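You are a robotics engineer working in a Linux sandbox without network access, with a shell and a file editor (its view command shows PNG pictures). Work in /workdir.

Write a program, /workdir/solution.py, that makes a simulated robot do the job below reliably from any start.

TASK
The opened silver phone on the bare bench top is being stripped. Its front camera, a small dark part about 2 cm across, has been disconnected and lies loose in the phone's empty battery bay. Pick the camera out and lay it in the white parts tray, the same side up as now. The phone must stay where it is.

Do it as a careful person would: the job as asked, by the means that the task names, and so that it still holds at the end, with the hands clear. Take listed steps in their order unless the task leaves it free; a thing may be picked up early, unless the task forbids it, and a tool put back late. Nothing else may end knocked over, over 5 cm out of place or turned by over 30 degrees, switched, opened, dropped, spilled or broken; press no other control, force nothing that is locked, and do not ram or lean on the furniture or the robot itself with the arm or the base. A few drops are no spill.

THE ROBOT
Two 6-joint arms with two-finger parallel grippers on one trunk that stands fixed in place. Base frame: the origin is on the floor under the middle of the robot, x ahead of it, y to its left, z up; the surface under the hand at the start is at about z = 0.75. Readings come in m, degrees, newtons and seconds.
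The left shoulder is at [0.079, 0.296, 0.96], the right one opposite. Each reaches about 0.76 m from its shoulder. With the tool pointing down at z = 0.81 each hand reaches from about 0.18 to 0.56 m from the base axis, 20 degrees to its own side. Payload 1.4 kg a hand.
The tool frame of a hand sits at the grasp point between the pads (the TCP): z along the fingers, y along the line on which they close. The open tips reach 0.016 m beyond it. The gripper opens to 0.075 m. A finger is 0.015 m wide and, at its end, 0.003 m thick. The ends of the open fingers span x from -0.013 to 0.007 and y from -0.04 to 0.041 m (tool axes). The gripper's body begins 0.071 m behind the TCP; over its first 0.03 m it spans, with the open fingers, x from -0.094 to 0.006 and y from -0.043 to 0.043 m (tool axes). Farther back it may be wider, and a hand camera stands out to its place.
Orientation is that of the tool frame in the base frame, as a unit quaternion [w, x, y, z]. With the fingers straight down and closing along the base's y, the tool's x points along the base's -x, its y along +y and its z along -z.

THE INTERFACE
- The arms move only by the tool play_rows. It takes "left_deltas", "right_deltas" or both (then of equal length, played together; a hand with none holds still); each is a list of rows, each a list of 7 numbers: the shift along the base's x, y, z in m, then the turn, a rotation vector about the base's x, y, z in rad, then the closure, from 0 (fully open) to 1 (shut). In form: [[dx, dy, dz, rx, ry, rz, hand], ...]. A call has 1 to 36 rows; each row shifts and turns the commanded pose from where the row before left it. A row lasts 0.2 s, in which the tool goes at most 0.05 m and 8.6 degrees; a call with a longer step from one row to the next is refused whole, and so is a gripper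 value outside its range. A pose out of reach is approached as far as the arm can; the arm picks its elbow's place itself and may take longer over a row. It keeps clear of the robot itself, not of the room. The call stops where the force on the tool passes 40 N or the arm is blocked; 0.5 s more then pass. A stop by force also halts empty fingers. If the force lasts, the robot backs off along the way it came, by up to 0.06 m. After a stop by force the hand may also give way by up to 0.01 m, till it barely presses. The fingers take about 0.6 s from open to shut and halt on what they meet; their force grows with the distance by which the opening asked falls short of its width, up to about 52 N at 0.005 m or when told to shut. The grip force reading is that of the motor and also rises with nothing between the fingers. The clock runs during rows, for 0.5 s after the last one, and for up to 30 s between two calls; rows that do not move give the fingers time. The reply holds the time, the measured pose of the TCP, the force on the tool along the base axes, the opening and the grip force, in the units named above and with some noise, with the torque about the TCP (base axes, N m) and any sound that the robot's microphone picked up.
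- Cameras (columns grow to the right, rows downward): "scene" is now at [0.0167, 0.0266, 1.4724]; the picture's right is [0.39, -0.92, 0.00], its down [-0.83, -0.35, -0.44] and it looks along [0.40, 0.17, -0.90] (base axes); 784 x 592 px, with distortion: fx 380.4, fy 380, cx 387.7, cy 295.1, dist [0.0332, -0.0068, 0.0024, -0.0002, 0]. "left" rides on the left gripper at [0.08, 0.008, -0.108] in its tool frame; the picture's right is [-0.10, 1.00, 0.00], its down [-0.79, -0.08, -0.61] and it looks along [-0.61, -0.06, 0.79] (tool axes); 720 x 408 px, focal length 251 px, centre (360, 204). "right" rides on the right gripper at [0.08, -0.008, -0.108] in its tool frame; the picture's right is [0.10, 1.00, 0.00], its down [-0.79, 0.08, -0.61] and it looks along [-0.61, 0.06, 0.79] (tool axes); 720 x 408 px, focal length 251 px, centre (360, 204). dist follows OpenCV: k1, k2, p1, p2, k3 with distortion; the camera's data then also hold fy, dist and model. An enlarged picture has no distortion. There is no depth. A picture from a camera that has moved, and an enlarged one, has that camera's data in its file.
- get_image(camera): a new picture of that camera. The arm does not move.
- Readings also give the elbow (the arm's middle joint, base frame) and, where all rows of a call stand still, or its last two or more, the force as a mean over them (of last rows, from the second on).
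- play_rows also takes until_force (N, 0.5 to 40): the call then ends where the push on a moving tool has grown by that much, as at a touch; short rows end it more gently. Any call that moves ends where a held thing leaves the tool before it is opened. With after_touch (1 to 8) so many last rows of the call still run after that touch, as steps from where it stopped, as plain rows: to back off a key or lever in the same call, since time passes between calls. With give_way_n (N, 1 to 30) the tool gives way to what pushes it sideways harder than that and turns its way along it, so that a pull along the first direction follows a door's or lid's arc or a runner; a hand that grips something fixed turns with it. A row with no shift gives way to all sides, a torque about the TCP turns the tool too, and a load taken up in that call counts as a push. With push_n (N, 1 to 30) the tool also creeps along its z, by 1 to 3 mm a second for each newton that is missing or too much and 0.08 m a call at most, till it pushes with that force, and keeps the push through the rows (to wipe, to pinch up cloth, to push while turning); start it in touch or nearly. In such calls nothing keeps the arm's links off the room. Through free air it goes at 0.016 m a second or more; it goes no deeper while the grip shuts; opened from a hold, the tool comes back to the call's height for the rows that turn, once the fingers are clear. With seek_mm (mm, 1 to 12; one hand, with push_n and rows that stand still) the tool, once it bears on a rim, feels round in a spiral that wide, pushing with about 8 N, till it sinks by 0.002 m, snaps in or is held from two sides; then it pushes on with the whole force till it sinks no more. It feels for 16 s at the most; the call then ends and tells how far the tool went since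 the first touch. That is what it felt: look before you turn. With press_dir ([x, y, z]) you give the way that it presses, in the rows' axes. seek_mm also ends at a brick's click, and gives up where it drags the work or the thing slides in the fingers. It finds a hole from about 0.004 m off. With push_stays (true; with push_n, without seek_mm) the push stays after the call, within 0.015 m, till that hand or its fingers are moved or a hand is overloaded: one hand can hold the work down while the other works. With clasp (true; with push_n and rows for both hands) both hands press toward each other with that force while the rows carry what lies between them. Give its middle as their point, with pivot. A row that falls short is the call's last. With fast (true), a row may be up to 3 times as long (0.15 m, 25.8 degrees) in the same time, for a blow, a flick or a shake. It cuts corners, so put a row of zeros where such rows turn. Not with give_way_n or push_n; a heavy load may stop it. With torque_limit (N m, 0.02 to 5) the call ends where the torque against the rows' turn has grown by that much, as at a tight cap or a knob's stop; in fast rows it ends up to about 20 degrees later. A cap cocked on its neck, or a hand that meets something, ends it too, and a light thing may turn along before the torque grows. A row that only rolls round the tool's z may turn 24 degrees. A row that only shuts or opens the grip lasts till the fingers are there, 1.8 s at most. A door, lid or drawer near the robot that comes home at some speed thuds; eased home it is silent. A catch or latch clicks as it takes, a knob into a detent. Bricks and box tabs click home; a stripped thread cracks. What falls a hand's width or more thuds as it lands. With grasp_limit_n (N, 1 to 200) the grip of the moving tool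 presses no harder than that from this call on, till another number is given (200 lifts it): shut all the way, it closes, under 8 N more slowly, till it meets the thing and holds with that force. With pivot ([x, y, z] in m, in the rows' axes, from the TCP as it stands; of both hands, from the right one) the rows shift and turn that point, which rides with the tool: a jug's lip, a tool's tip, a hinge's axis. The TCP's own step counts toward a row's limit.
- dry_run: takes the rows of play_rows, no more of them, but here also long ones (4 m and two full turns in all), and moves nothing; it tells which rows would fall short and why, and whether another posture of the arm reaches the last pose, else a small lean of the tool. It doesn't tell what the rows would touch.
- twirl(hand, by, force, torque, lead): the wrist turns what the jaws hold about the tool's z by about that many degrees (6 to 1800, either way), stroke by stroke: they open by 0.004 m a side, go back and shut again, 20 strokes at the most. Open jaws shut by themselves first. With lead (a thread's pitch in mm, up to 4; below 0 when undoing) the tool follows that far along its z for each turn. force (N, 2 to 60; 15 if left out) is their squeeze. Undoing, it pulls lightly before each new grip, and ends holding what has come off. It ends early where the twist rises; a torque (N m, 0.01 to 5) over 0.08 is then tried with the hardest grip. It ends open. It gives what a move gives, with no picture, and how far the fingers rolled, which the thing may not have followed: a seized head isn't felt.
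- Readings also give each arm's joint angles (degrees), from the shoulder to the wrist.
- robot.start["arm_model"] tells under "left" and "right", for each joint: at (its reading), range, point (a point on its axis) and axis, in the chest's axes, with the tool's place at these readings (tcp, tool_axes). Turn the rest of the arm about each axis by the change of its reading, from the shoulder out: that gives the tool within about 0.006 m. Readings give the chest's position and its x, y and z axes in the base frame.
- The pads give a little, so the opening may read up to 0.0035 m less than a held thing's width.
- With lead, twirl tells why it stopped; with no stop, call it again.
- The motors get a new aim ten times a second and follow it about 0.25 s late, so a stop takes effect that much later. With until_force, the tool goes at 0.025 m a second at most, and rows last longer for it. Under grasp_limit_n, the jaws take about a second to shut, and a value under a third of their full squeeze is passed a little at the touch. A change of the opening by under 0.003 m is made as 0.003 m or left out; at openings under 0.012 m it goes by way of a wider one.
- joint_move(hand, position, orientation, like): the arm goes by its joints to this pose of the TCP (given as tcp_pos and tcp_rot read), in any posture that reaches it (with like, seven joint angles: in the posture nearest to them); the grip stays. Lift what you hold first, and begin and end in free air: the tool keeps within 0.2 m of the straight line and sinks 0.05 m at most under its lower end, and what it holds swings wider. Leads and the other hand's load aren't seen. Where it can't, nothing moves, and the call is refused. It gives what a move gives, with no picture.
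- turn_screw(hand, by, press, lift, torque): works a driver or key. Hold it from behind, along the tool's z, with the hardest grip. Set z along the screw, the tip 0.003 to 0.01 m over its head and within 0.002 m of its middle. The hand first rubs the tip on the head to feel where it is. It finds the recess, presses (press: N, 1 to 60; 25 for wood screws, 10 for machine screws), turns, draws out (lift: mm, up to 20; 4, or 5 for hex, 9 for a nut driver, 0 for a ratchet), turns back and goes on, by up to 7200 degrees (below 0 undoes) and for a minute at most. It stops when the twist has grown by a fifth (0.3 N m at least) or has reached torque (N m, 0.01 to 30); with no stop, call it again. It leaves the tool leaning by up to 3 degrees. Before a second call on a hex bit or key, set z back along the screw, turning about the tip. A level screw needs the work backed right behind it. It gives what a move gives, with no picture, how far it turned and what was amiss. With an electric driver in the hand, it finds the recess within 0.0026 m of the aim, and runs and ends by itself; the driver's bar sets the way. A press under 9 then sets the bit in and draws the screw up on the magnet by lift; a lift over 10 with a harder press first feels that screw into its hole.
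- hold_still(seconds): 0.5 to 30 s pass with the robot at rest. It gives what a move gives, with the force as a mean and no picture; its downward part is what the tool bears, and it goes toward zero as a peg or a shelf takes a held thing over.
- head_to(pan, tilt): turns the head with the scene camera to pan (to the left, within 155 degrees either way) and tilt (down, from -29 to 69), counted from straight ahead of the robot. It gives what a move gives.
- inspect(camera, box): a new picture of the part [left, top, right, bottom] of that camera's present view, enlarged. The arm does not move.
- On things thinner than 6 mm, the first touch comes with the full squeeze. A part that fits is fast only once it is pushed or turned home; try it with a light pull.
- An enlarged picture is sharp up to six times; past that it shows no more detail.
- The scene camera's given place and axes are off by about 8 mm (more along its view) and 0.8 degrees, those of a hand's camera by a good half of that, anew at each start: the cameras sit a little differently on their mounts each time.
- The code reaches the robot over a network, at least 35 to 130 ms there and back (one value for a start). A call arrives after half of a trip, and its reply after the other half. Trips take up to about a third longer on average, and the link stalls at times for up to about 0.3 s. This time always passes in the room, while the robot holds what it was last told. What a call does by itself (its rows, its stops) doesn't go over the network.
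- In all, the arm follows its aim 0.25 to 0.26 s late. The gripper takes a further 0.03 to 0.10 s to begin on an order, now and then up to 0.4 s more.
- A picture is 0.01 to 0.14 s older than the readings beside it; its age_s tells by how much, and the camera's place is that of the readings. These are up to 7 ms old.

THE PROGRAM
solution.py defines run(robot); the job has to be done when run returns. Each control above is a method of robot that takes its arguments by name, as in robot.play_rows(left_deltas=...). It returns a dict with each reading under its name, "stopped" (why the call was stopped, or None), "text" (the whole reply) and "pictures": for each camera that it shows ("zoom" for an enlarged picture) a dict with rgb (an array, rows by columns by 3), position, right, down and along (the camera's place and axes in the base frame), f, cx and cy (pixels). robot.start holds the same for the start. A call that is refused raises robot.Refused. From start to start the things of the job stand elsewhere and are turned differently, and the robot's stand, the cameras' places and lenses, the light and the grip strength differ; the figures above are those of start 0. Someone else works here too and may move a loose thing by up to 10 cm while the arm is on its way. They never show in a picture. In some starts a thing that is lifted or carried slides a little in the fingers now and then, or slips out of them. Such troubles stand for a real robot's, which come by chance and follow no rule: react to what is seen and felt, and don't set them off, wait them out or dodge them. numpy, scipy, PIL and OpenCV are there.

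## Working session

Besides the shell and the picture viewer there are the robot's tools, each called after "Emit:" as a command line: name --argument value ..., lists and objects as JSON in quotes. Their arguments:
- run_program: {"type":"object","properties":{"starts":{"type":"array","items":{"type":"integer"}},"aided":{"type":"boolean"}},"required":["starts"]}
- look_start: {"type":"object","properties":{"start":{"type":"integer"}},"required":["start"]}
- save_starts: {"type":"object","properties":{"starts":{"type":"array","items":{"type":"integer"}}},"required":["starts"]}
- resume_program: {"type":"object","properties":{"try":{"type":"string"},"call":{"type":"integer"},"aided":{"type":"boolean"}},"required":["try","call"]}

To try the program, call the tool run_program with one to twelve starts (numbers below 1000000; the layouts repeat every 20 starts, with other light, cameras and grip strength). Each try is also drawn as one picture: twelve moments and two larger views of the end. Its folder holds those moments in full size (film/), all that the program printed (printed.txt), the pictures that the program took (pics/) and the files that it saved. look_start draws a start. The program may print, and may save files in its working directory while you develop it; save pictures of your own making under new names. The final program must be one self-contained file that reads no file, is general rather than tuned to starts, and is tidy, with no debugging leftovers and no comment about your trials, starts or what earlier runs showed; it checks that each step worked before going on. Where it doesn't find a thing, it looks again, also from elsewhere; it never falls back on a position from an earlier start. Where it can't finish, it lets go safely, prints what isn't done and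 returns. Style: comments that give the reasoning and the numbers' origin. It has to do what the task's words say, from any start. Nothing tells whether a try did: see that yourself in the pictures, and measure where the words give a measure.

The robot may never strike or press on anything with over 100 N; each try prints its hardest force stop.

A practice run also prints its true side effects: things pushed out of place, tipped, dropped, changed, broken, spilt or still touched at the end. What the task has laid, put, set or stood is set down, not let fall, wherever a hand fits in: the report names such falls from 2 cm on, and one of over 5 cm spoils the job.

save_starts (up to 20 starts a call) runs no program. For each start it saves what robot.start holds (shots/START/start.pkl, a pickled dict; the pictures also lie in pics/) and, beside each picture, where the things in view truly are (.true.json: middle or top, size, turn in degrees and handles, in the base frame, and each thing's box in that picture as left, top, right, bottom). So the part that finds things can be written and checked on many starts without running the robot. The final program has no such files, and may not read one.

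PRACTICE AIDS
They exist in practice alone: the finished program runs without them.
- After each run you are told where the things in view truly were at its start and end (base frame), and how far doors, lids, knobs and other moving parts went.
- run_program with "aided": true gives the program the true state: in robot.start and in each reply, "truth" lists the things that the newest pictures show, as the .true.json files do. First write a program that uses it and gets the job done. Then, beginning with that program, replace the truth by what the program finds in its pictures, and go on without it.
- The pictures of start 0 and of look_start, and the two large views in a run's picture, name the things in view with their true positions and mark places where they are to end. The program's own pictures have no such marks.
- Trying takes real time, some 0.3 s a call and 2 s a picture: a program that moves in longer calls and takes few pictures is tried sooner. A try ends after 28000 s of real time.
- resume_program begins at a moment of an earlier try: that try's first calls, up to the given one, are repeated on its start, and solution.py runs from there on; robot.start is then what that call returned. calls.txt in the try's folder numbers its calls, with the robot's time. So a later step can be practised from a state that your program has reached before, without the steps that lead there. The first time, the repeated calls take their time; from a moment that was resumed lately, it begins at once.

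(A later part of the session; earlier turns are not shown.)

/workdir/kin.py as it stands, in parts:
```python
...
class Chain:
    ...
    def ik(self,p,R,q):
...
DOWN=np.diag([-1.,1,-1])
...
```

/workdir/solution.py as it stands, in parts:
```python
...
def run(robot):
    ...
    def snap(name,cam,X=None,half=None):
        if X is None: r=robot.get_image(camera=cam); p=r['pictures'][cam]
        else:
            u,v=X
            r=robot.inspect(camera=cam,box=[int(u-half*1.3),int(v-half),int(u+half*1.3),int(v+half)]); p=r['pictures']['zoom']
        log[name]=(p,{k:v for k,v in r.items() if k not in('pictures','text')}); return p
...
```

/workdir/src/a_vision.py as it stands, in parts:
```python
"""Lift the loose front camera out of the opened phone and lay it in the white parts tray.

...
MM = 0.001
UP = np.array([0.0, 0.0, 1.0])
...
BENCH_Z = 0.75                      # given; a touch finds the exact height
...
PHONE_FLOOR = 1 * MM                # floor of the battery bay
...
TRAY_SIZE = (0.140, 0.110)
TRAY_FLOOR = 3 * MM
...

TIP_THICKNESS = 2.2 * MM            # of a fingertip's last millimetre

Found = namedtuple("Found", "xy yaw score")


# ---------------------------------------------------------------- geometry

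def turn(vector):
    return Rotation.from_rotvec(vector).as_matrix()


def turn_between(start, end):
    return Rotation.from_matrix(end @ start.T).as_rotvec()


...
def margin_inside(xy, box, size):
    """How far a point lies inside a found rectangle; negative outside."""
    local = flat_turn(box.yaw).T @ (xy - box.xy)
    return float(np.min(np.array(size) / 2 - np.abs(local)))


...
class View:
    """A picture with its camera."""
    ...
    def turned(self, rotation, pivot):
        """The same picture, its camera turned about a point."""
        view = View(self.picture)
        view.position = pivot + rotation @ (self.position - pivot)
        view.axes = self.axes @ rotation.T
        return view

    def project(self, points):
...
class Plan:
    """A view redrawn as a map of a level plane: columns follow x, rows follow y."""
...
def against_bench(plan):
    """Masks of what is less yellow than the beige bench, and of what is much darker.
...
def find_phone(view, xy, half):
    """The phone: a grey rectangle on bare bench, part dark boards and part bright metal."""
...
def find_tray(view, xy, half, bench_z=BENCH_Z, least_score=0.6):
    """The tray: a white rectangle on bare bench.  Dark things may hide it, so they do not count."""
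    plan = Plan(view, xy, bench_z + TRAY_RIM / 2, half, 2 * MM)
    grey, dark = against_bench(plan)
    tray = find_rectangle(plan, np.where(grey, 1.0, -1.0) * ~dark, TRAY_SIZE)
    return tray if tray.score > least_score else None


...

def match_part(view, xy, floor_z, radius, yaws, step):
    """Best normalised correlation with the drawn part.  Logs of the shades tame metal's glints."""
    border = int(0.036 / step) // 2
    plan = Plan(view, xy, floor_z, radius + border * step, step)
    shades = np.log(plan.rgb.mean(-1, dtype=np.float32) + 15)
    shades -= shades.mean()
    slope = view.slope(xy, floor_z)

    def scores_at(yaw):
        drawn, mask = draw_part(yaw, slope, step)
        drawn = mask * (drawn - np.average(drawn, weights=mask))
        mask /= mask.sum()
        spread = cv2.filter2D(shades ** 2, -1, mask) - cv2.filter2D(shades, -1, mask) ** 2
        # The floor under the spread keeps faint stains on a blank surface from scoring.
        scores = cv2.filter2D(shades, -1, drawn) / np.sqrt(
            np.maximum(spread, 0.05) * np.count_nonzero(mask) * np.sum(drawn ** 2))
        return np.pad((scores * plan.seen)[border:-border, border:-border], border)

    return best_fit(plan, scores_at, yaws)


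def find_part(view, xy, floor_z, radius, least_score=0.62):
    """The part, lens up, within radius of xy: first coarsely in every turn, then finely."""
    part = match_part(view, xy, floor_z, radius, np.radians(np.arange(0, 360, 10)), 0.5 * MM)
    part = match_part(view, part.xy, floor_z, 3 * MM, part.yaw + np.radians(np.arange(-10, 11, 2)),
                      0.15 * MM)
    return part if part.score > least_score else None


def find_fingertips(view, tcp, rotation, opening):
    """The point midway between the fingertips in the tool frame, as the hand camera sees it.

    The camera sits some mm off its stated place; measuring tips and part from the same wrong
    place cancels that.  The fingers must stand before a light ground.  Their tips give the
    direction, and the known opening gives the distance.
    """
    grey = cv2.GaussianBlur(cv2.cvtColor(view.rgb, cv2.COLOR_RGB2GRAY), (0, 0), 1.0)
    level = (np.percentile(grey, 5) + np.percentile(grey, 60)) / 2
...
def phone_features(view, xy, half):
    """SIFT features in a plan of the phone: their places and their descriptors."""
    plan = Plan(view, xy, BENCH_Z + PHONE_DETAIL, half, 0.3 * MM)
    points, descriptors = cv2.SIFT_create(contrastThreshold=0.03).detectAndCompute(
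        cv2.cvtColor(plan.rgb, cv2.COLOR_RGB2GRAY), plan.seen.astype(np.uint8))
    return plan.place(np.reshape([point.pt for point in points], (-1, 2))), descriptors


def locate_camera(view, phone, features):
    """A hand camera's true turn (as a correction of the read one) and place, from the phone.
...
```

View /workdir/pics/t1.png

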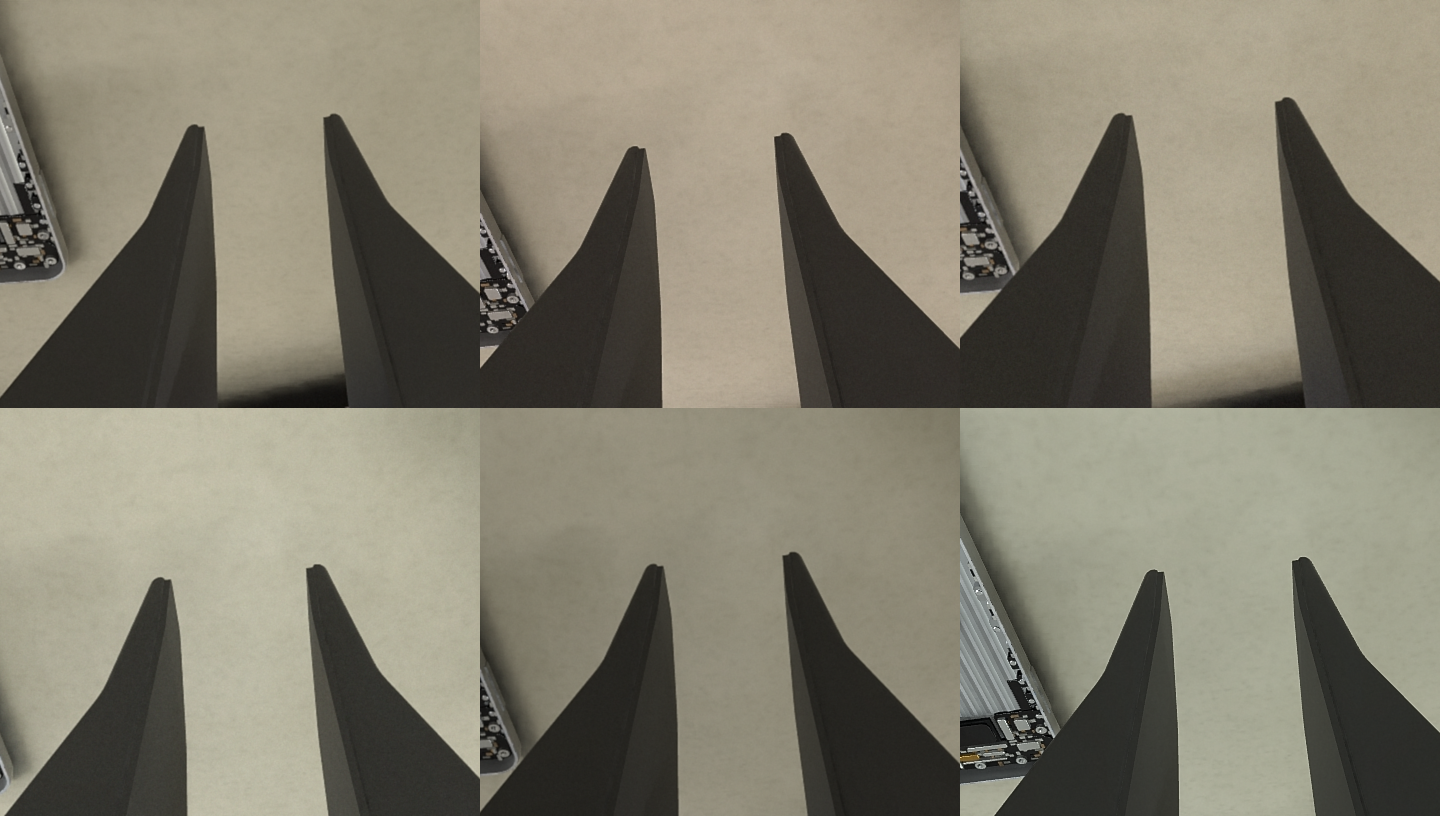

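```bash
cd /workdir; cat > t2.py <<'EOF'
import sys,pickle,time,numpy as np,cv2
sys.path.insert(0,'src')
from a_vision import *
np.set_printoptions(precision=1,suppress=True,linewidth=220)
ims=[]
for s in (20,21,22,23,24,25,26,27,28,29,34,37):
    L=pickle.load(open(f'runs/006_start{s}/log.pkl','rb'))
    T={t['name']:t for t in L['scene'][1]['truth'][::-1]}; c=np.array(T['parts tray']['centre'][:2])
    print(s,end=' ')
    for k in('tray','scene2'):
        v=View(L[k][0]); tr=find_tray(v,c,0.2,least_score=0)
        print(k,(tr.xy-c)*1e3,'%.0f %.2f'%((np.degrees(tr.yaw)-T['parts tray']['yaw'])%180,tr.score),end='   ')
        pl=Plan(v,c,0.757,0.2,2*MM); g,d=against_bench(pl)
        m=np.dstack([g*255,d*255,~pl.seen*255]).astype(np.uint8)
        ims.append(np.vstack([pl.rgb,m]))
    print()
W=np.vstack([np.hstack(ims[i:i+8]) for i in (0,8,16)])
cv2.imwrite('pics/t2.png',W[:,:,::-1])
S=pickle.load(open('shots/0/start.pkl','rb')); print(S['arm_model'])
EOF
python3 t2.py
```

```text
20 tray [ 2. -0.] 90 0.84   scene2 [ 2. -2.] 90 0.76   
21 tray [-2. -8.] 90 0.60   scene2 [4. 4.] 90 0.72   
22 tray [10. -6.] 89 0.76   scene2 [-6. 12.] 89 0.71   
23 tray [-2. 18.] 86 0.72   scene2 [ 6. -2.] 89 0.72   
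24 tray [  6. -12.] 179 0.62   scene2 [14. -4.] 89 0.69   
25 tray [ 8. -8.] 176 0.58   scene2 [16. -8.] 89 0.76   
26 tray [ 18. -18.] 6 0.56   scene2 [ 2. -2.] 90 0.59   
27 tray [-4.  6.] 93 0.70   scene2 [-4. -6.] 90 0.68   
28 tray [-16. -30.] 6 0.63   scene2 [ -4. -16.] 90 0.71   
29 tray [ 22. -18.] 1 0.50   scene2 [18.  0.] 91 0.69   
34 tray [  8. -66.] 5 0.58   scene2 [  2. -20.] 89 0.67   
37 tray [ -8. -16.] 9 0.60   scene2 [-6. -8.] 93 0.57   
{'left': {'at': [12.86, 8.94, 0.0, 100.82, 70.16, 89.55, 12.96], 'range': [[-148.0, 173.0], [-88.0, 118.0], [0.0, 0.0], [2.0, 175.0], [-88.0, 88.0], [2.0, 178.0], [-118.0, 118.0]], 'point': [[0.06, 0.3, -0.0409], [0.0795, 0.2955, 0.0], [0.0795, 0.2955, 0.0], [0.1195, 0.2864, 0.2608], [0.364, 0.2306, 0.2345], [0.4027, 0.2218, 0.1605], [0.3642, 0.2303, 0.1252]], 'axis': [[0.0, 0.0, -1.0], [0.2225, 0.9749, 0.0], [0.0, 0.0, 0.0], [0.2225, 0.9749, 0.0], [0.2225, 0.9749, 0.0], [0.9749, -0.2225, 0.0016], [0.0002, 0.0081, 1.0]], 'slides': [False, False, False, False, False, False, False], 'tcp': [0.3201, 0.2291, -0.0058], 'tool_axes': [[-1.0, -0.0018, 0.0002], [-0.0018, 1.0, -0.0081], [-0.0002, -0.0081, -1.0]]}, 'right': {'at': [35.33, 23.81, 0.0, 88.96, 66.79, 89.53, 35.17], 'range': [[-148.0, 173.0], [-88.0, 118.0], [0.0, 0.0], [2.0, 175.0], [-88.0, 88.0], [2.0, 178.0], [-118.0, 118.0]], 'point': [[0.06, -0.3, -0.0409], [0.0763, -0.2884, 0.0], [0.0763, -0.2884, 0.0], [0.1632, -0.2268, 0.2415], [0.3665, -0.0827, 0.202], [0.3992, -0.0595, 0.1284], [0.367, -0.082, 0.0927]], 'axis': [[0.0, 0.0, 1.0], [-0.5783, 0.8158, 0.0], [0.0, 0.0, 0.0], [-0.5783, 0.8158, 0.0], [-0.5783, 0.8158, 0.0], [-0.8158, -0.5783, -0.0078], [0.0016, 0.0112, -0.9999]], 'slides': [False, False, False, False, False, False, False], 'tcp': [0.3232, -0.0806,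 -0.0383], 'tool_axes': [[-1.0, -0.0029, -0.0016], [-0.003, 0.9999, 0.0112], [0.0016, 0.0112, -0.9999]]}}
```

View /workdir/pics/t2.png

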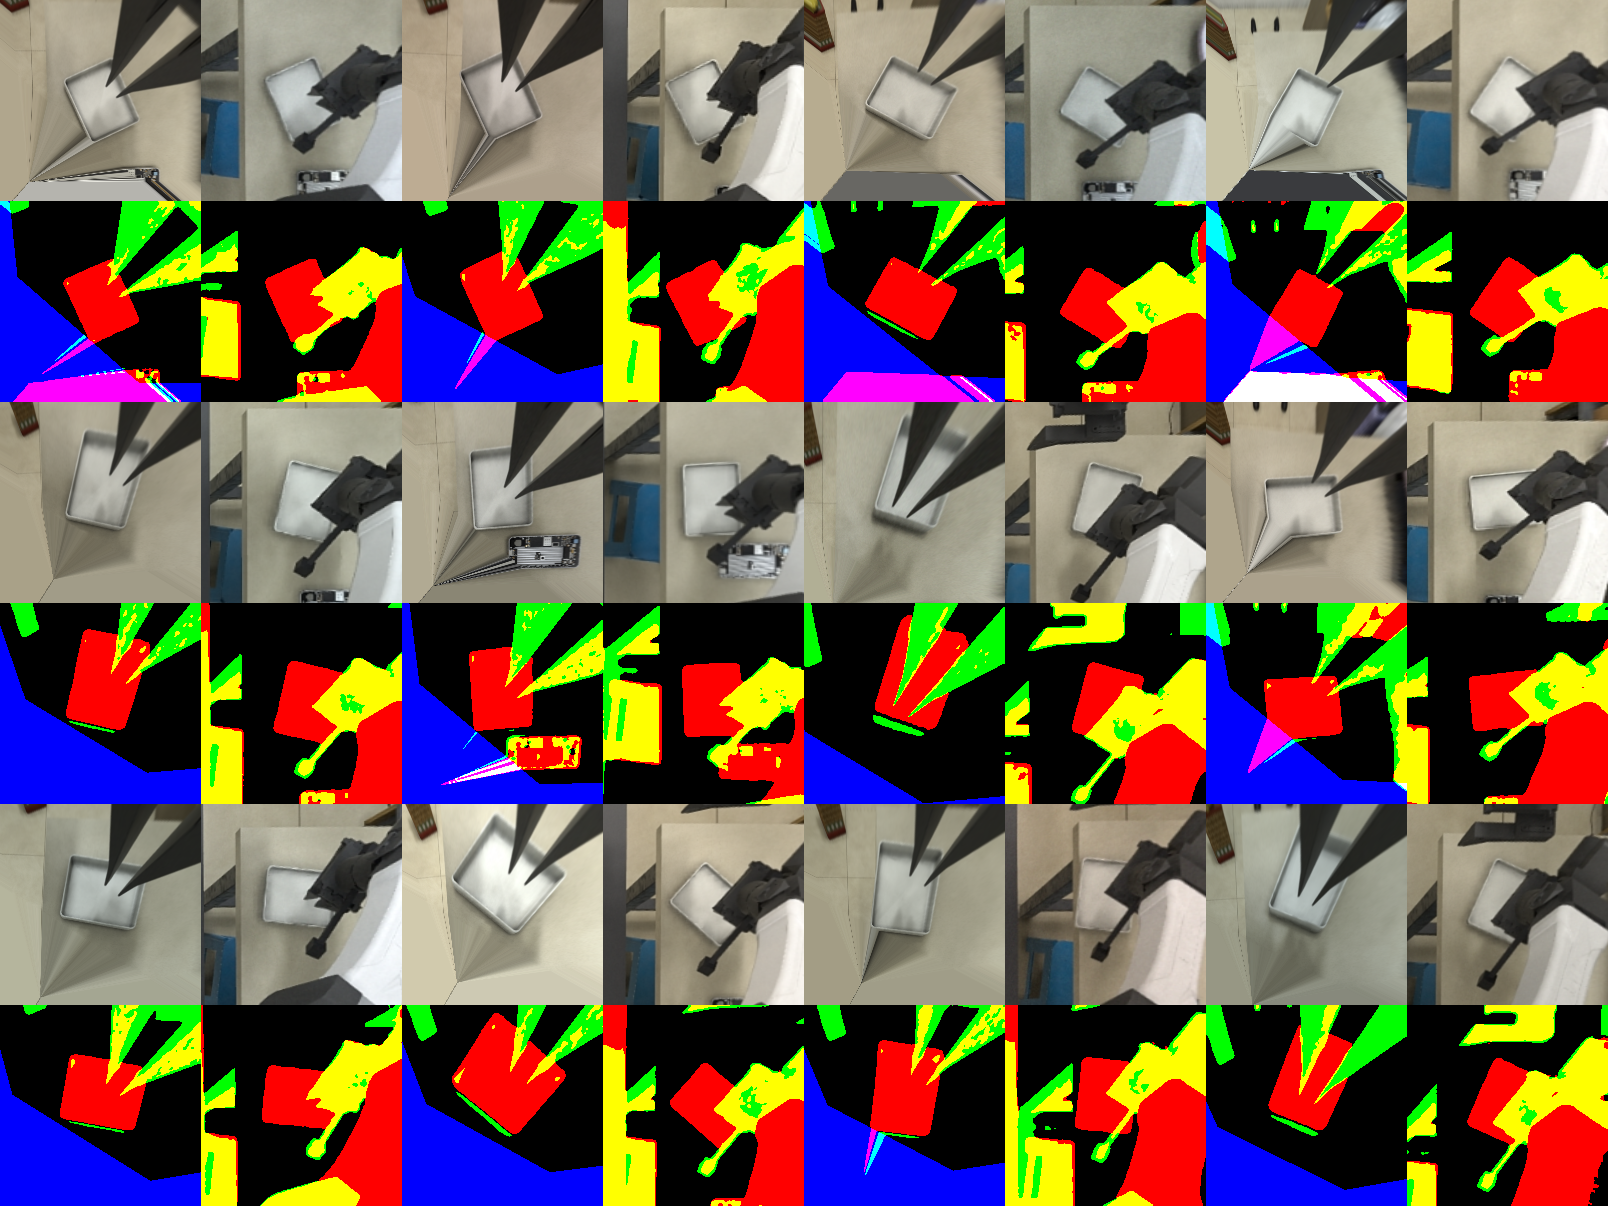

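```bash
cd /workdir; cat > t3.py <<'EOF'
import sys,pickle,time,numpy as np,cv2
sys.path.insert(0,'src')
from a_vision import *
np.set_printoptions(precision=1,suppress=True,linewidth=220)
eye=np.array([0.0803,0.0075,-0.1083]); ax=np.array([[-0.10, 1.00, 0.00],[-0.79, -0.08, -0.61],[-0.61, -0.06, 0.79]]); ax=Rotation.from_matrix(ax).as_matrix()
def toolpose(p):
    v=View(p); R=v.axes.T@ax
    return v.position-R@eye,R
ims=[]
for s in (20,21,22,23,24,25,26,27,28,29,34,37):
    L=pickle.load(open(f'runs/006_start{s}/log.pkl','rb'))
    T={t['name']:t for t in L['scene'][1]['truth'][::-1]}; c=np.array(T['parts tray']['centre'][:2])
    v=View(L['scene'][0]); cc=np.array([0.45,0.]); half=np.array([0.25,0.42])
    ph=find_phone(v,cc,half); tr0=find_tray(v,cc,half)
    F=phone_features(View(L['phone'][0]),ph.xy,0.08)
    p=L['hover'][0]; h=View(p); E,pos=locate_camera(h,ph,F); a,B=toolpose(p); tip=a+B@[0.003,0,0.016]
    off=h.turned(E,tip).position-pos
    Et=B.T@E@B
    p=L['tray'][0]; a,B2=toolpose(p); tip=a+B2@[0.003,0,0.016]
    print(s,end=' ')
    for EE in (E,B2@Et@B2.T):
        v=View(p).turned(EE,tip); tr=find_tray(v,c,0.2,0.75+off[2],0)
        print((tr.xy-off[:2]-tr0.xy)*1e3,'%.0f %.2f'%((np.degrees(tr.yaw-tr0.yaw)+90)%180-90,tr.score),end='   ')
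    print()
EOF
python3 t3.py
```

```text
20 [ 5.3 -4.1] 0 0.82   [ 5.3 -6.1] -3 0.81   
21 [-2.6  1.3] 0 0.64   [-2.6  1.3] 0 0.62   
22 [10.5 -7.1] 3 0.73   [ 8.5 -7.1] 3 0.78   
23 [4.7 1.6] 3 0.82   [-1.3 -0.4] 3 0.79   
24 [-8.4  3.6] -84 0.62   [1.6 3.6] 87 0.63   
25 [-4.3 -5.1] -3 0.67   [-2.3 -5.1] -3 0.67   
26 [-1.8 -2.8] -6 0.51   [2.2 3.2] -78 0.52   
27 [5.  7.3] 0 0.80   [3.  5.3] 0 0.80   
28 [ -4.3 -12.6] 3 0.64   [ -2.3 -10.6] 0 0.63   
29 [-20.7 -33.4] 87 0.63   [-16.7 -29.4] 87 0.63   
34 [ -4.3 -25. ] 0 0.59   [7.7 9. ] -90 0.58   
37 [-17.1  -0.5] -81 0.61   [-15.1   1.5] -81 0.62   
```

```bash
cd /workdir; cat > t4.py <<'EOF'
import pickle,numpy as np
from kin import *
np.set_printoptions(precision=1,suppress=True,linewidth=220)
S=pickle.load(open('shots/0/start.pkl','rb'))
for hand,sg in(('left',1),('right',-1)):
    c=Chain(S,hand)
    for p in ([0.19,0.35,0.95],[0.21,0.34,0.93],[0.22,0.33,0.93],[0.22,0.35,0.92],[0.24,0.29,0.93]):
        p=np.array(p)*[1,sg,1]; q=c.ik(p,DOWN,c.q0); print(hand,p*1e3,None if q is None else np.degrees(q))
for s in range(20):
    S=pickle.load(open(f'shots/{s}/start.pkl','rb')); print(s,np.array(S['left_tcp_pos'])*1e3,np.array(S['right_tcp_pos'])*1e3,S['left_tcp_rot'],S['chest position'])
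print(S.keys())
EOF
python3 t4.py
```

```text
left [190. 350. 950.] [-16.  -20.  127.8  72.2  90.  -16. ]
left [210. 340. 930.] [-11.6 -15.4 129.3  66.2  90.  -11.6]
left [220. 330. 930.] [ -8.4 -13.5 127.9  65.7  90.   -8.3]
left [220. 350. 920.] [-13.8 -12.1 129.1  63.   90.  -13.8]
left [240. 290. 930.] [  2.6  -9.4 124.6  64.8  90.    2.6]
right [ 190. -350.  950.] [-16.1 -20.  127.8  72.2  90.  -16.1]
right [ 210. -340.  930.] [-11.7 -15.4 129.2  66.2  90.  -11.7]
right [ 220. -330.  930.] [ -8.4 -13.5 127.8  65.7  90.   -8.4]
right [ 220. -350.  920.] [-13.8 -12.1 129.1  63.   90.  -13.8]
right [ 240. -290.  930.] [  2.5  -9.3 124.6  64.8  90.    2.5]
0 [320.1 228.9 954.3] [323.1 -80.7 921.6] [0.0, -0.001, 1.0, -0.004] [-0.0001, 0.0001, 0.9599]
1 [356.7 170.7 920.2] [ 348.8 -181.7  920.6] [0.002, 0.0, 1.0, 0.003] [-0.0002, 0.0001, 0.9599]
2 [305.5 130.7 954.7] [ 294.4 -158.6 1001.9] [-0.002, 0.002, 1.0, -0.004] [0.0001, 0.0001, 0.96]
3 [361.6 156.8 921.3] [ 298.3 -150.  1009.5] [-0.004, 0.004, 1.0, -0.002] [-0.0, -0.0001, 0.9602]
4 [304.1 135.1 955.2] [ 353.1 -177.5  957.5] [0.001, 0.002, 1.0, -0.006] [-0.0001, -0.0, 0.96]
5 [333.4 211.5 984. ] [320.6 -88.5 920.9] [0.004, 0.001, 1.0, -0.004] [-0.0, 0.0001, 0.9601]
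6 [286.9 423.5 985.2] [ 358.2 -214.   963. ] [0.009, -0.001, 1.0, 0.002] [0.0001, 0.0001, 0.9599]
7 [251.9 476.7 998.6] [ 303.7 -136.2 1008.6] [-0.001, -0.002, 1.0, 0.006] [-0.0001, 0.0001, 0.96]
8 [308.8 129.6 994.8] [ 365.7 -148.4  921.1] [0.004, 0.001, 1.0, 0.001] [0.0, -0.0003, 0.96]
9 [259.6 448.1 915.8] [ 300.3 -147.4 1003.8] [-0.014, 0.0, 1.0, -0.005] [0.0, 0.0001, 0.9601]
10 [305.3 137.1 984.1] [ 353.6 -176.8  920.9] [0.003, 0.001, 1.0, 0.003] [0.0, -0.0001, 0.9601]
11 [347.8 191.6 941.5] [319.1 -93.3 975.6] [0.007, 0.0, 1.0, 0.001] [-0.0, 0.0001, 0.9601]
12 [ 256.8  465.6 1009. ] [261.  -79.9 980.4] [-0.001, -0.001, 1.0, 0.006] [-0.0001, -0.0, 0.9598]
13 [ 299.1  143.7 1002.5] [ 256.5  -95.1 1013.1] [-0.003, 0.003, 1.0, -0.003] [0.0002, -0.0001, 0.9598]
14 [338.7 505.7 936. ] [ 287.7 -170.4  988.9] [-0.011, -0.001, 1.0, -0.005] [0.0001, 0.0001, 0.9601]
15 [346.4 191.5 952.8] [ 300.1 -144.7 1002.4] [0.003, 0.002, 1.0, 0.002] [0.0001, 0.0, 0.96]
16 [ 290.7  162.7 1001.7] [ 375.9 -117.1  921. ] [-0.001, 0.0, 1.0, -0.003] [0.0, -0.0, 0.9601]
17 [241.  477.2 992.7] [ 313.1 -239.1  993.5] [0.008, -0.001, 1.0, 0.01] [-0.0002, -0.0, 0.96]
18 [ 235.2  490.6 1000.6] [265.  -59.7 999. ] [-0.001, -0.002, 1.0, 0.004] [-0.0002, -0.0001, 0.9601]
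19 [308.5 130.9 958.7] [ 365.5 -149.4  921.2] [0.004, 0.001, 1.0, 0.001] [-0.0001, -0.0001, 0.9601]
dict_keys(['stopped', 'text', 'time', 'left_tcp_pos', 'left_tcp_rot', 'left_wrist_force', 'left_moment', 'left_opening', 'left_grip_force', 'left_joint angles', 'left_elbow', 'right_tcp_pos', 'right_tcp_rot', 'right_wrist_force', 'right_moment', 'right_opening', 'right_grip_force', 'right_joint angles', 'right_elbow', 'chest position', 'chest axes', 'head pan, tilt', 'pictures', 'arm_model'])
```

```bash
cd /workdir; cat > src/b_arm.py <<'EOF'


# ---------------------------------------------------------------- arms

class Setback(Exception):
    """A step did not work.  The job draws back, looks again and begins a new round."""


def attitude(yaw, tilt):
    """Fingers down and closing across the heading yaw; a positive tilt points them ahead."""
    return turn(yaw * UP) @ turn([0, -tilt, 0]) @ np.diag([-1.0, 1.0, -1.0])


class Arm:
    """One arm, steered by the point between its fingertips, in the frame of its own readings."""

    # Friction leaves each joint behind its aim by this much, whichever way it last moved.
    LAG = np.radians([0.18, 0.64, 0.38, 0.26, 0.30, 0.24])
    STATED_TIP = np.array([3, 0, 16]) * MM      # the fingertips' edge on the camera's side

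    def __init__(self, robot, hand):
        self.robot, self.hand = robot, hand
        model = robot.start["arm_model"][hand]
        chest, origin = np.array(robot.start["chest axes"]), np.array(robot.start["chest position"])
        self.real_joints = np.any(model["axis"], axis=1)
        self.model_joints = np.radians(model["at"])[self.real_joints]
        self.limits = np.radians(model["range"])[self.real_joints]
        self.points = np.array(model["point"])[self.real_joints] @ chest + origin
        self.axes = np.array(model["axis"])[self.real_joints] @ chest
        self.model_tcp = np.array(model["tcp"]) @ chest + origin
        self.model_rotation = Rotation.from_matrix((model["tool_axes"] @ chest).T).as_matrix()
        self.tip_in_tool = self.STATED_TIP
        self.skew = np.eye(3)           # true attitude = skew @ read attitude
        self.offset = np.zeros(3)       # a place in the readings, less that place by the head camera
        self.closure = 0.0
        self.read(robot.start)
        self.forget_aim()

    def pose(self, joints):
        """The TCP, the tool's rotation, and a point and the direction of each joint's axis."""
        rotation, shift, points, axes = np.eye(3), np.zeros(3), [], []
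        turns = turn(self.axes * (joints - self.model_joints)[:, None])
        for point, axis, step in zip(self.points, self.axes, turns):
            points.append(rotation @ point + shift)
            axes.append(rotation @ axis)
            shift, rotation = shift + rotation @ (point - step @ point), rotation @ step
        return (rotation @ self.model_tcp + shift, rotation @ self.model_rotation,
                np.array(points), np.array(axes))

    def solve(self, tcp, rotation, joints):
        """Joint angles for a pose, by Newton's method from the given ones; None if out of reach."""
        for _ in range(40):
            at, turned, points, axes = self.pose(joints)
            error = np.append(tcp - at, turn_between(turned, rotation))
            if np.abs(error).max() < 1e-5:
                return joints
            jacobian = np.hstack([np.cross(axes, at - points), axes])
            step = np.linalg.solve(jacobian @ jacobian.T + 1e-6 * np.eye(6), jacobian @ error)
            joints = np.clip(joints + step * min(1, 0.4 / np.abs(step).max()), *self.limits.T)
        return None

    def outward(self, xy):
        line = xy - self.points[0, :2]
        return line / np.linalg.norm(line)

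    def can_work(self, spot, rotation):
        """Whether the fingertips reach a spot and the air above it, with room for corrections."""
        for rise in (0.0, CARRY_HEIGHT + 0.01):
            tip = spot + np.append(0.012 * self.outward(spot[:2]), rise)
            joints = self.solve(tip - rotation @ self.STATED_TIP, rotation, self.model_joints)
            # Near the straight elbow, small steps of the tool need large ones of the joints.
            if joints is None or joints[2] < np.radians(25) or np.any(
                    np.abs(joints[:, None] - self.limits) < np.radians(7)):
                return False
        return True

    def read(self, reply):
        w, x, y, z = reply[f"{self.hand}_tcp_rot"]
        self.rotation = Rotation.from_quat([x, y, z, w]).as_matrix()
        self.tcp = np.array(reply[f"{self.hand}_tcp_pos"])
        self.opening = reply[f"{self.hand}_opening"]
        stated = np.radians(reply[f"{self.hand}_joint angles"])[self.real_joints]
        exact = self.solve(self.tcp, self.rotation, stated)     # the stated angles are rounded
        self.joints = stated if exact is None else exact

    @property
    def tip(self):
        return self.tcp + self.rotation @ self.tip_in_tool

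    def forget_aim(self):
        """At the start and after a stop, the robot's aim is where the tool stands."""
        self.aim = self.tcp, self.rotation
        self.lead, self.way = np.zeros(6), np.zeros(6)

    def play(self, rows, **options):
        for first in range(0, len(rows), 36):
            reply = self.robot.play_rows(**{f"{self.hand}_deltas": rows[first:first + 36]}, **options)
            self.read(reply)
            if reply["stopped"] or "out of reach" in reply["text"]:
                self.forget_aim()
                raise Setback(f"the {self.hand} arm stopped: {reply['stopped'] or 'out of reach'}")

    def move(self, tip, rotation, step=0.02, in_air=True):
        """A straight move.  The aim leads each joint by its sag and by its friction's lag."""
        shift, swing = tip - self.tip, turn_between(self.rotation, rotation)
        count = int(max(np.linalg.norm(shift) / step, np.linalg.norm(swing) / 0.07)) + 1
        joints = turning_point = self.joints
        aim, lead, way, rows = self.aim, self.lead, self.way, []
        for share in np.arange(1, count + 1) / count:
            turned = turn(share * swing) @ self.rotation
            joints = self.solve(self.tip + share * shift - turned @ self.tip_in_tool, turned, joints)
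            if joints is None:
                raise Setback(f"the way leaves the {self.hand} arm's reach")
            moving = np.abs(joints - turning_point) > np.radians(0.12)
            new_way = np.where(moving, np.sign(joints - turning_point), way)
            turning_point = np.where(moving, joints, turning_point)
            lead, way = lead + (new_way - way) * self.LAG, new_way
            new_aim = self.pose(joints + lead)[:2]
            rows.append([*map(float, new_aim[0] - aim[0]),
                         *map(float, turn_between(aim[1], new_aim[1])), self.closure])
            aim = new_aim
        self.aim, self.lead, self.way = aim, lead, way
        self.play(rows)
        if in_air:      # learn from what is left, in part only: stick and slip make it scatter
            self.lead = lead + 0.6 * (joints - self.joints)

    def settle(self, tip, rotation, tolerance):
        for _ in range(4):
            self.move(tip, rotation)
            if np.linalg.norm(self.tip - tip) < tolerance:
                return

    def touch_down(self, spot, rotation):
        """Lower the fingertips onto what lies at about spot's height.

        The force reading is mostly friction, so a touch is told by the tips staying put while the
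        aim sinks on.  The arm gives 0.45 N per mm, which makes this a push of about 3 N.
        """
        for depth in np.arange(3, 28, 3) * MM:
            before = self.tip[2]
            self.move(spot - depth * UP, rotation, step=4 * MM, in_air=False)
            if self.tip[2] - (spot[2] - depth) > 4.5 * MM and before - self.tip[2] < 0.7 * MM:
                self.move(self.tip, self.rotation, in_air=False)    # take the push off again
                return
        raise Setback("the fingertips found no surface")

    def rise(self, height):
        self.move(self.tip + height * UP, self.rotation, step=0.008)

    def open_to(self, opening):
        self.closure = 1 - opening / FULL_OPENING
        self.play([[0] * 6 + [self.closure]] * 2)

    def shut(self):
        self.closure = 1.0
        self.play([[0] * 6 + [self.closure]] * 2, grasp_limit_n=GRIP_FORCE)

    @property
    def holding(self):
        return self.closure == 1.0 and self.opening > 3 * MM

    def look(self, zoom):
        """The hand camera's picture around the fingertips."""
        half = np.array([360, 204]) / zoom
        middle = np.clip(TIP_PIXEL, half, np.array([720, 408]) - half)
        box = np.round(np.append(middle - half, middle + half)).astype(int).tolist()
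        return View(self.robot.inspect(camera=self.hand, box=box)["pictures"]["zoom"])
EOF
cat > src/c_job.py <<'EOF'


# ---------------------------------------------------------------- the job

Survey = namedtuple("Survey", "phone features tray part floor")
Grasp = namedtuple("Grasp", "arm yaw tilt")


def release_pose(arm, tilt, tray):
    """Where in the tray, and how, an arm that gripped with this tilt lets go: (cost, xy, attitude).

    More tilt gives more reach.  It tips the part up by as much, which then sinks back flat.
    """
    outward = arm.outward(tray.xy)
    options = [(extra + short / (2 * MM), short, extra)
               for short in np.arange(0, 30, 5) * MM for extra in range(0, 26, 5)]
    for cost, short, extra in sorted(options):
        xy = tray.xy - short * outward
        rotation = attitude(np.arctan2(outward[1], outward[0]), tilt + np.radians(extra))
        if (margin_inside(xy, tray, TRAY_SIZE) > TRAY_MARGIN
                and arm.can_work(np.append(xy, BENCH_Z + TRAY_FLOOR), rotation)):
            return cost, xy, rotation
    return None


class Job:
    def __init__(self, robot):
        self.robot = robot
        self.arms = [Arm(robot, "left"), Arm(robot, "right")]
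        self.last_seen = None

    def head_view(self):
        return View(self.robot.get_image(camera="scene")["pictures"]["scene"])

    def head_zoom(self, view, xy):
        """Six times enlarged, which is as sharp as it gets; this covers about 0.3 by 0.25 m."""
        size = np.array(view.rgb.shape[1::-1])
        middle = np.clip(view.project(np.append(xy, BENCH_Z)), size / 12, size - size / 12)
        box = np.round(np.append(middle - size / 12, middle + size / 12)).astype(int).tolist()
        return View(self.robot.inspect(camera="scene", box=box)["pictures"]["zoom"])

    def clear_hands(self):
        """Straight up first, then back beside the trunk, out of the head camera's view."""
        for arm, side in zip(self.arms, (1, -1)):
            park = PARK * (1, side, 1)
            if np.linalg.norm(arm.tip - park) < 0.03:
                continue
            if arm.tip[2] < BENCH_Z + CARRY_HEIGHT - 0.01:
                arm.rise(CARRY_HEIGHT)
            arm.move(park, attitude(0, 0), step=0.035)

    def survey(self):
        view = self.head_view()
        phone, tray = find_phone(view, *WORK_AREA), find_tray(view, *WORK_AREA)
        if phone is None or tray is None:
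            raise Setback("the phone or the tray is not in sight")
        zoom = self.head_zoom(view, phone.xy)
        features = phone_features(zoom, phone.xy, 0.08)
        part = find_part(zoom, phone.xy, BENCH_Z + PHONE_FLOOR, 0.08)
        floor = PHONE_FLOOR
        if part is None:
            part = find_part(self.head_zoom(view, tray.xy), tray.xy, BENCH_Z + TRAY_FLOOR, 0.08)
            floor = TRAY_FLOOR
        if part is None:
            raise Setback("the part is not in sight")
        return Survey(phone, features, tray, part, floor)

    def choose_grasp(self, scene):
        """The hand and the tilt that reach both part and tray with the fingers most upright."""
        spot = np.append(scene.part.xy, BENCH_Z + scene.floor)
        options = []
        for arm in self.arms:
            for yaw in (scene.part.yaw, scene.part.yaw + np.pi):
                for tilt in np.radians(np.arange(6, 31, 3)):
                    if arm.can_work(spot, attitude(yaw, tilt)):
                        release = release_pose(arm, tilt, scene.tray)
                        cost = 2 * np.degrees(tilt) + (release[0] if release else 1000)
                        options.append((cost, Grasp(arm, yaw, tilt)))
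        if not options:
            raise Setback("neither hand reaches the part")
        return min(options, key=lambda option: option[0])[1]

    def measure_fingertips(self, grasp, scene):
        """From well above, the wide open fingers show against the bench on both sides of the part."""
        arm, rotation = grasp.arm, attitude(grasp.yaw, grasp.tilt)
        sight = rotation @ TIP_SIGHT
        arm.open_to(FULL_OPENING)
        for height, aside in ((0.15, -0.01), (0.12, 0.03), (0.18, -0.04)):
            ground = np.append(scene.part.xy, BENCH_Z) + aside * rotation[:, 1]
            arm.move(ground + sight * height / sight[2], rotation, step=0.035)
            tip = find_fingertips(arm.look(2.5), arm.tcp, arm.rotation, arm.opening)
            if tip is not None:
                arm.tip_in_tool = tip
                return
        raise Setback("the fingertips do not show clearly")

    def sight_part(self, arm, scene, spot, radius, touching=False):
        """The part by the hand camera: the place for the fingertips (as read), and its heading."""
        view = arm.look(3)
        located = None if touching else locate_camera(view, scene.phone, scene.features)
        if located:
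            arm.skew = located[0]
            arm.offset = view.turned(arm.skew, arm.tip).position - located[1]
        floor_z = arm.tip[2] if touching else BENCH_Z + scene.floor + arm.offset[2]
        part = find_part(view.turned(arm.skew, arm.tip), spot[:2], floor_z, radius, 0.5)
        if part is None:
            raise Setback("the part is not where it was")
        return np.append(part.xy, floor_z), part.yaw

    def pick(self, grasp, scene):
        arm, yaw = grasp.arm, grasp.yaw
        if arm.tip_in_tool is arm.STATED_TIP:
            self.measure_fingertips(grasp, scene)
        arm.open_to(READY_OPENING)
        spot = np.append(scene.part.xy, BENCH_Z + scene.floor) + arm.offset
        for height, radius in ((0.045, 0.05), (0.02, 0.015), (0.01, 0.01)):
            rotation = arm.skew.T @ attitude(yaw, grasp.tilt)
            arm.settle(spot + height * UP, rotation, height / 6)
            spot, heading = self.sight_part(arm, scene, spot, radius)
            yaw = grasp.yaw + heading - scene.part.yaw
        rotation = arm.skew.T @ attitude(yaw, grasp.tilt)
        for _ in range(5):
            goal = spot + GRIP_POINT @ attitude(yaw, 0).T
            arm.settle(goal + 0.008 * UP, rotation, 1.5 * MM)
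            arm.touch_down(goal, rotation)
            spot, _ = self.sight_part(arm, scene, spot, 0.012, touching=True)
            miss = (arm.tip - spot) @ attitude(yaw, 0) - GRIP_POINT
            if np.all(np.abs(miss[:2]) < GRIP_TOLERANCE):
                break
            arm.rise(0.008)
        else:
            raise Setback("the fingers did not come down beside the part")
        arm.offset[2] = arm.tip[2] - BENCH_Z - scene.floor
        arm.shut()
        arm.rise(CARRY_HEIGHT)
        if not arm.holding:
            raise Setback("the fingers came up empty")

    def place(self, grasp, scene):
        arm = grasp.arm
        _, xy, rotation = release_pose(arm, grasp.tilt, scene.tray)
        spot, rotation = np.append(xy, BENCH_Z + TRAY_FLOOR) + arm.offset, arm.skew.T @ rotation
        arm.move(spot + CARRY_HEIGHT * UP, rotation)
        arm.settle(spot + 0.012 * UP, rotation, 3 * MM)
        arm.touch_down(spot, rotation)
        arm.open_to(READY_OPENING)
        arm.rise(CARRY_HEIGHT)


def run(robot):
    job = Job(robot)
    robot.head_to(pan=0, tilt=58)
    for _ in range(2):
        try:
            job.clear_hands()
            scene = job.survey()
            if margin_inside(scene.part.xy, scene.tray, TRAY_SIZE) > 0.01:
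                print("The front camera lies in the parts tray, lens up.")
                return
            grasp = job.choose_grasp(scene)
            job.pick(grasp, scene)
            job.place(grasp, scene)
        except Setback as setback:
            print(setback)
    print("Not done")
EOF
python3 - <<'EOF'
s=open('/workdir/src/a_vision.py').read()
s=s.replace('''TIP_THICKNESS = 2.2 * MM            # of a fingertip's last millimetre
''','''TIP_THICKNESS = 2.2 * MM            # of a fingertip's last millimetre
TIP_PIXEL = (360, 180)
TIP_SIGHT = np.array([-0.077, 0.0, 0.124])
FULL_OPENING = 0.075
READY_OPENING = 0.019
GRIP_FORCE = 12
GRIP_POINT = np.array([0.5, 0, 0]) * MM
GRIP_TOLERANCE = np.array([1.8, 2.0]) * MM
CARRY_HEIGHT = 0.035
TRAY_MARGIN = 0.035
PARK = np.array([0.20, 0.34, 0.93])
WORK_AREA = np.array([0.45, 0.0]), np.array([0.25, 0.42])
''')
open('/workdir/src/a_vision.py','w').write(s)
EOF
cat > src/dev.py <<'EOF'


# ======== DEV LOGGING (not part of the final program)
import functools as _ft, time as _time, pickle as _pk
_LOG = open("dev.txt", "w") if __name__ != "offline" else None
def _fmt(v):
    if isinstance(v, Found): return "Found(%s %.0f %.2f)" % (_fmt(v.xy), np.degrees(v.yaw), v.score)
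    if isinstance(v, Grasp): return "Grasp(%s %.0f %.0f)" % (v.arm.hand, np.degrees(v.yaw), np.degrees(v.tilt))
    if isinstance(v, np.ndarray) and v.size <= 3: return str(np.round(v * 1e3, 1).tolist())
    if isinstance(v, np.ndarray) and v.shape == (3, 3): return "R" + str(np.round(np.degrees(turn_between(np.eye(3), v)), 1).tolist())
    if isinstance(v, tuple): return "(" + ", ".join(_fmt(x) for x in v) + ")"
    if isinstance(v, float): return "%.4f" % v
    if isinstance(v, np.ndarray): return "arr%s" % (v.shape,)
    return str(v)[:60]
def _say(*a):
    print(*a, file=_LOG, flush=True)
def _wrap(owner, name, after):
    f = owner[name] if isinstance(owner, dict) else getattr(owner, name)
    @_ft.wraps(f)
    def g(*a, **k):
        try:
            r = f(*a, **k)
        except Exception as e:
            _say("!!", name, repr(e)); raise
        after(name, a, k, r)
        return r
    if isinstance(owner, dict): owner[name] = g
    else: setattr(owner, name, g)
for _n in ("find_phone", "find_tray", "find_fingertips", "locate_camera"):
    _wrap(globals(), _n, lambda n, a, k, r: _say("  ", n, _fmt(r)))
_wrap(globals(), "match_part", lambda n, a, k, r: _say("  ", n, _fmt(r)) if a[5] < 0.0003 else None)
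def _moved(n, a, k, r):
    arm = a[0]
    _say("   move", arm.hand[0], _fmt(a[1]), "err", _fmt(arm.tip - a[1]), _fmt(arm.rotation @ a[2].T), "open %.1f" % (arm.opening * 1e3), "F", arm._r[arm.hand + "_wrist_force"], "t", arm._r["time"])
_wrap(Arm, "move", _moved)
_wrap(Arm, "read", lambda n, a, k, r: setattr(a[0], "_r", a[1]))
for _n in ("shut", "open_to", "touch_down", "rise"):
    _wrap(Arm, _n, lambda n, a, k, r: _say(n, "tip", _fmt(a[0].tip), "open %.1f" % (a[0].opening * 1e3), "grip", a[0]._r[a[0].hand + "_grip_force"]))
_wrap(Job, "sight_part", lambda n, a, k, r: _say(n, "tip-spot", _fmt(a[1].tip - r[0]), "yaw %.0f" % np.degrees(r[1]), "offset", _fmt(a[1].offset)))
for _n in [n for n in dir(Job) if not n.startswith("_") and n not in ("sight_part", "head_view", "head_zoom", "survey")]:
    _wrap(Job, _n, lambda n, a, k, r: _say("==", n, _fmt(r)))
class _Spy:
    def __init__(self, robot): self._robot, self.start, self.Refused, self.n = robot, robot.start, robot.Refused, 0
    def __getattr__(self, name):
        def call(**k):
            r = getattr(self._robot, name)(**k); self.n += 1
            if r.get("stopped"): _say("STOPPED", r["text"][:400])
            if name in ("inspect", "get_image"):
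                _say("  #%d" % self.n, name, k.get("camera"), " ".join("%s %s %.0f" % (t["name"][-6:], _fmt(np.array(t["centre"])), t["yaw"]) for t in r.get("truth", []) if t["name"] in ("front camera", "parts tray") or (t["name"] == "opened phone" and t["centre"][2] < 0.77)))
            return r
        return call
_run = run
def run(robot):
    t = _time.process_time()
    try: _run(_Spy(robot))
    finally: _say("cpu %.0f" % (_time.process_time() - t))
EOF
cat > build.sh <<'EOF'
#!/bin/bash
cd /workdir
if [ "$1" = final ]; then cat src/a_vision.py src/b_arm.py src/c_job.py > solution.py; else cat src/a_vision.py src/b_arm.py src/c_job.py src/dev.py $1 > solution.py; fi
python3 -m py_compile solution.py
EOF
chmod +x build.sh; ./build.sh; python3 -c "
import pickle
L=pickle.load(open('runs/006_start20/log.pkl','rb')); print(L['scene'][1]['truth'])" | cut -c1-1500
```

```text
[{'name': 'front camera', 'centre': [0.476, 0.149, 0.753], 'size': [0.018, 0.017, 0.004], 'yaw': -90.0, 'tilt': 0, 'foot_top_z': [0.751, 0.755]}, {'name': 'white parts tray', 'top': [0.422, -0.036, 0.753], 'size': [0.1, 0.13], 'yaw': -24.0}, {'name': 'opened phone', 'centre': [0.48, 0.14, 0.753], 'size': [0.067, 0.138, 0.007], 'yaw': -90.0, 'tilt': 0, 'foot_top_z': [0.75, 0.757]}, {'name': 'speaker module', 'centre': [0.43, 0.12, 0.753], 'size': [0.022, 0.029, 0.004], 'yaw': -90.0, 'tilt': 0, 'foot_top_z': [0.751, 0.756]}, {'name': 'logic board', 'centre': [0.49, 0.132, 0.753], 'size': [0.045, 0.087, 0.004], 'yaw': -90.0, 'tilt': 0, 'foot_top_z': [0.751, 0.755]}, {'name': 'parts tray', 'centre': [0.422, -0.036, 0.757], 'size': [0.11, 0.14, 0.014], 'yaw': -24.0, 'tilt': 0, 'foot_top_z': [0.75, 0.764]}, {'name': 'rear camera', 'centre': [0.541, 0.12, 0.753], 'size': [0.009, 0.009, 0.004], 'yaw': -90.0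, 'tilt': 0, 'foot_top_z': [0.751, 0.756]}, {'name': 'fan dial', 'centre': [0.566, 0.581, 0.951], 'handles': [[0.563, 0.581, 0.951]], 'moves': 'turns', 'axis': [1.0, 0.0, 0.01], 'pivot': [0.575, 0.581, 0.951], 'now': 0.0, 'shut_open': [0.0, 120.0]}]
```

Emit:
run_program --starts '[20,21]' --aided true

```text
start 20: the program ran to its end; ended at 23 s after 22 calls; force stops 0; side effects: none; picture: runs/007_start20/film.png
truly, at the start (base frame, m): front camera middle [0.476, 0.149, 0.753], turned -90.0 degrees; white parts tray top [0.422, -0.036, 0.753], turned -24.0 degrees; opened phone middle [0.48, 0.14, 0.753], turned -90.0 degrees; speaker module middle [0.43, 0.12, 0.753], turned -90.0 degrees; logic board middle [0.49, 0.132, 0.753], turned -90.0 degrees; parts tray middle [0.422, -0.036, 0.757], turned -24.0 degrees; rear camera middle [0.541, 0.12, 0.753], turned -90.0 degrees; speaker module middle [0.699, 0.306, 0.8], turned -85.0 degrees; fan dial middle [0.566, 0.581, 0.951], turned to 0.0 degrees (shut 0.0, open 120.0); table fan middle [0.601, 0.574, 0.935], turned -90.0 degrees; opened phone middle [0.747, 0.33, 0.8], turned -85.0 degrees; fan rotor middle [0.597, 0.509, 1.156], turned to -0.2 degrees (shut 0.0, open 360.0); logic board middle [0.757, 0.322, 0.799], turned -85.0 degrees; opened phone middle [0.759, 0.327, 0.793], turned -82.0 degrees; mobile phone middle [0.76, 0.324, 0.786], turned -88.0 degrees; logic board middle [0.77, 0.321, 0.792], turned -82.0 degrees
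truly, at the end (base frame, m): front camera middle [0.476, 0.149, 0.753], turned -90.0 degrees; white parts tray top [0.422, -0.036, 0.753], turned -24.0 degrees; opened phone middle [0.48, 0.14, 0.753], turned -90.0 degrees; speaker module middle [0.43, 0.12, 0.753], turned -90.0 degrees; logic board middle [0.49, 0.132, 0.753], turned -90.0 degrees; parts tray middle [0.422, -0.036, 0.757], turned -24.0 degrees; rear camera middle [0.541, 0.12, 0.753], turned -90.0 degrees
truly, parts that move: fan dial turns from 0 (shut) to 120 (open) degrees: 0 at the start, 0 to 0 on the way, 0 at the end; fan rotor turns from 0 (shut) to 360 (open) degrees: -0.2 at the start, -0.2 to -0.2 on the way, -0.2 at the end
the fingertips do not show clearly
the fingertips do not show clearly
Not done

start 21: the program ran to its end; ended at 51 s after 42 calls; force stops 0; side effects: none; picture: runs/007_start21/film.png
truly, at the start (base frame, m): front camera middle [0.426, 0.099, 0.753], turned -90.0 degrees; white parts tray top [0.337, -0.108, 0.753], turned -27.0 degrees; opened phone middle [0.43, 0.09, 0.753], turned -90.0 degrees; parts tray middle [0.337, -0.108, 0.757], turned -27.0 degrees; speaker module middle [0.38, 0.07, 0.753], turned -90.0 degrees; logic board middle [0.439, 0.082, 0.753], turned -90.0 degrees; rear camera middle [0.491, 0.07, 0.753], turned -90.0 degrees; fan rotor middle [0.547, 0.46, 1.156], turned to -0.2 degrees (shut 0.0, open 360.0); tweezer arm middle [0.709, -0.136, 0.792], turned to 3.2 degrees (shut 0.0, open 3.0)
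truly, at the end (base frame, m): front camera middle [0.342, -0.109, 0.756], turned -146.0 degrees; white parts tray top [0.337, -0.108, 0.753], turned -27.0 degrees; opened phone middle [0.43, 0.09, 0.753], turned -90.0 degrees; parts tray middle [0.337, -0.108, 0.757], turned -27.0 degrees; fan dial middle [0.516, 0.531, 0.951], turned to 0.0 degrees (shut 0.0, open 120.0); speaker module middle [0.38, 0.07, 0.753], turned -90.0 degrees; phone screw middle [0.392, 0.062, 0.753], turned -90.0 degrees; logic board middle [0.44, 0.082, 0.753], turned -90.0 degrees; table fan middle [0.551, 0.524, 0.935], turned -90.0 degrees; fan rotor middle [0.547, 0.46, 1.156], turned to -0.2 degrees (shut 0.0, open 360.0); phone screw middle [0.461, 0.062, 0.753], turned -90.0 degrees; tilting fan head middle [0.547, 0.489, 1.157], turned to -0.0 degrees (shut 0.0, open 30.0); rear camera middle [0.491, 0.07, 0.753], turned -90.0 degrees
truly, parts that move: fan rotor turns from 0 (shut) to 360 (open) degrees: -0.2 at the start, -0.2 to -0.2 on the way, -0.2 at the end; tweezer arm turns from 0 (shut) to 3 (open) degrees: 3.2 at the start, 3.2 to 3.2 on the way, 3.2 at the end; tilting fan head turns from 0 (shut) to 30 (open) degrees: -0 at the start, -0 to -0 on the way, -0 at the end; fan dial turns from 0 (shut) to 120 (open) degrees: 0 at the start, 0 to 0 on the way, 0 at the end
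The front camera lies in the parts tray, lens up.
```

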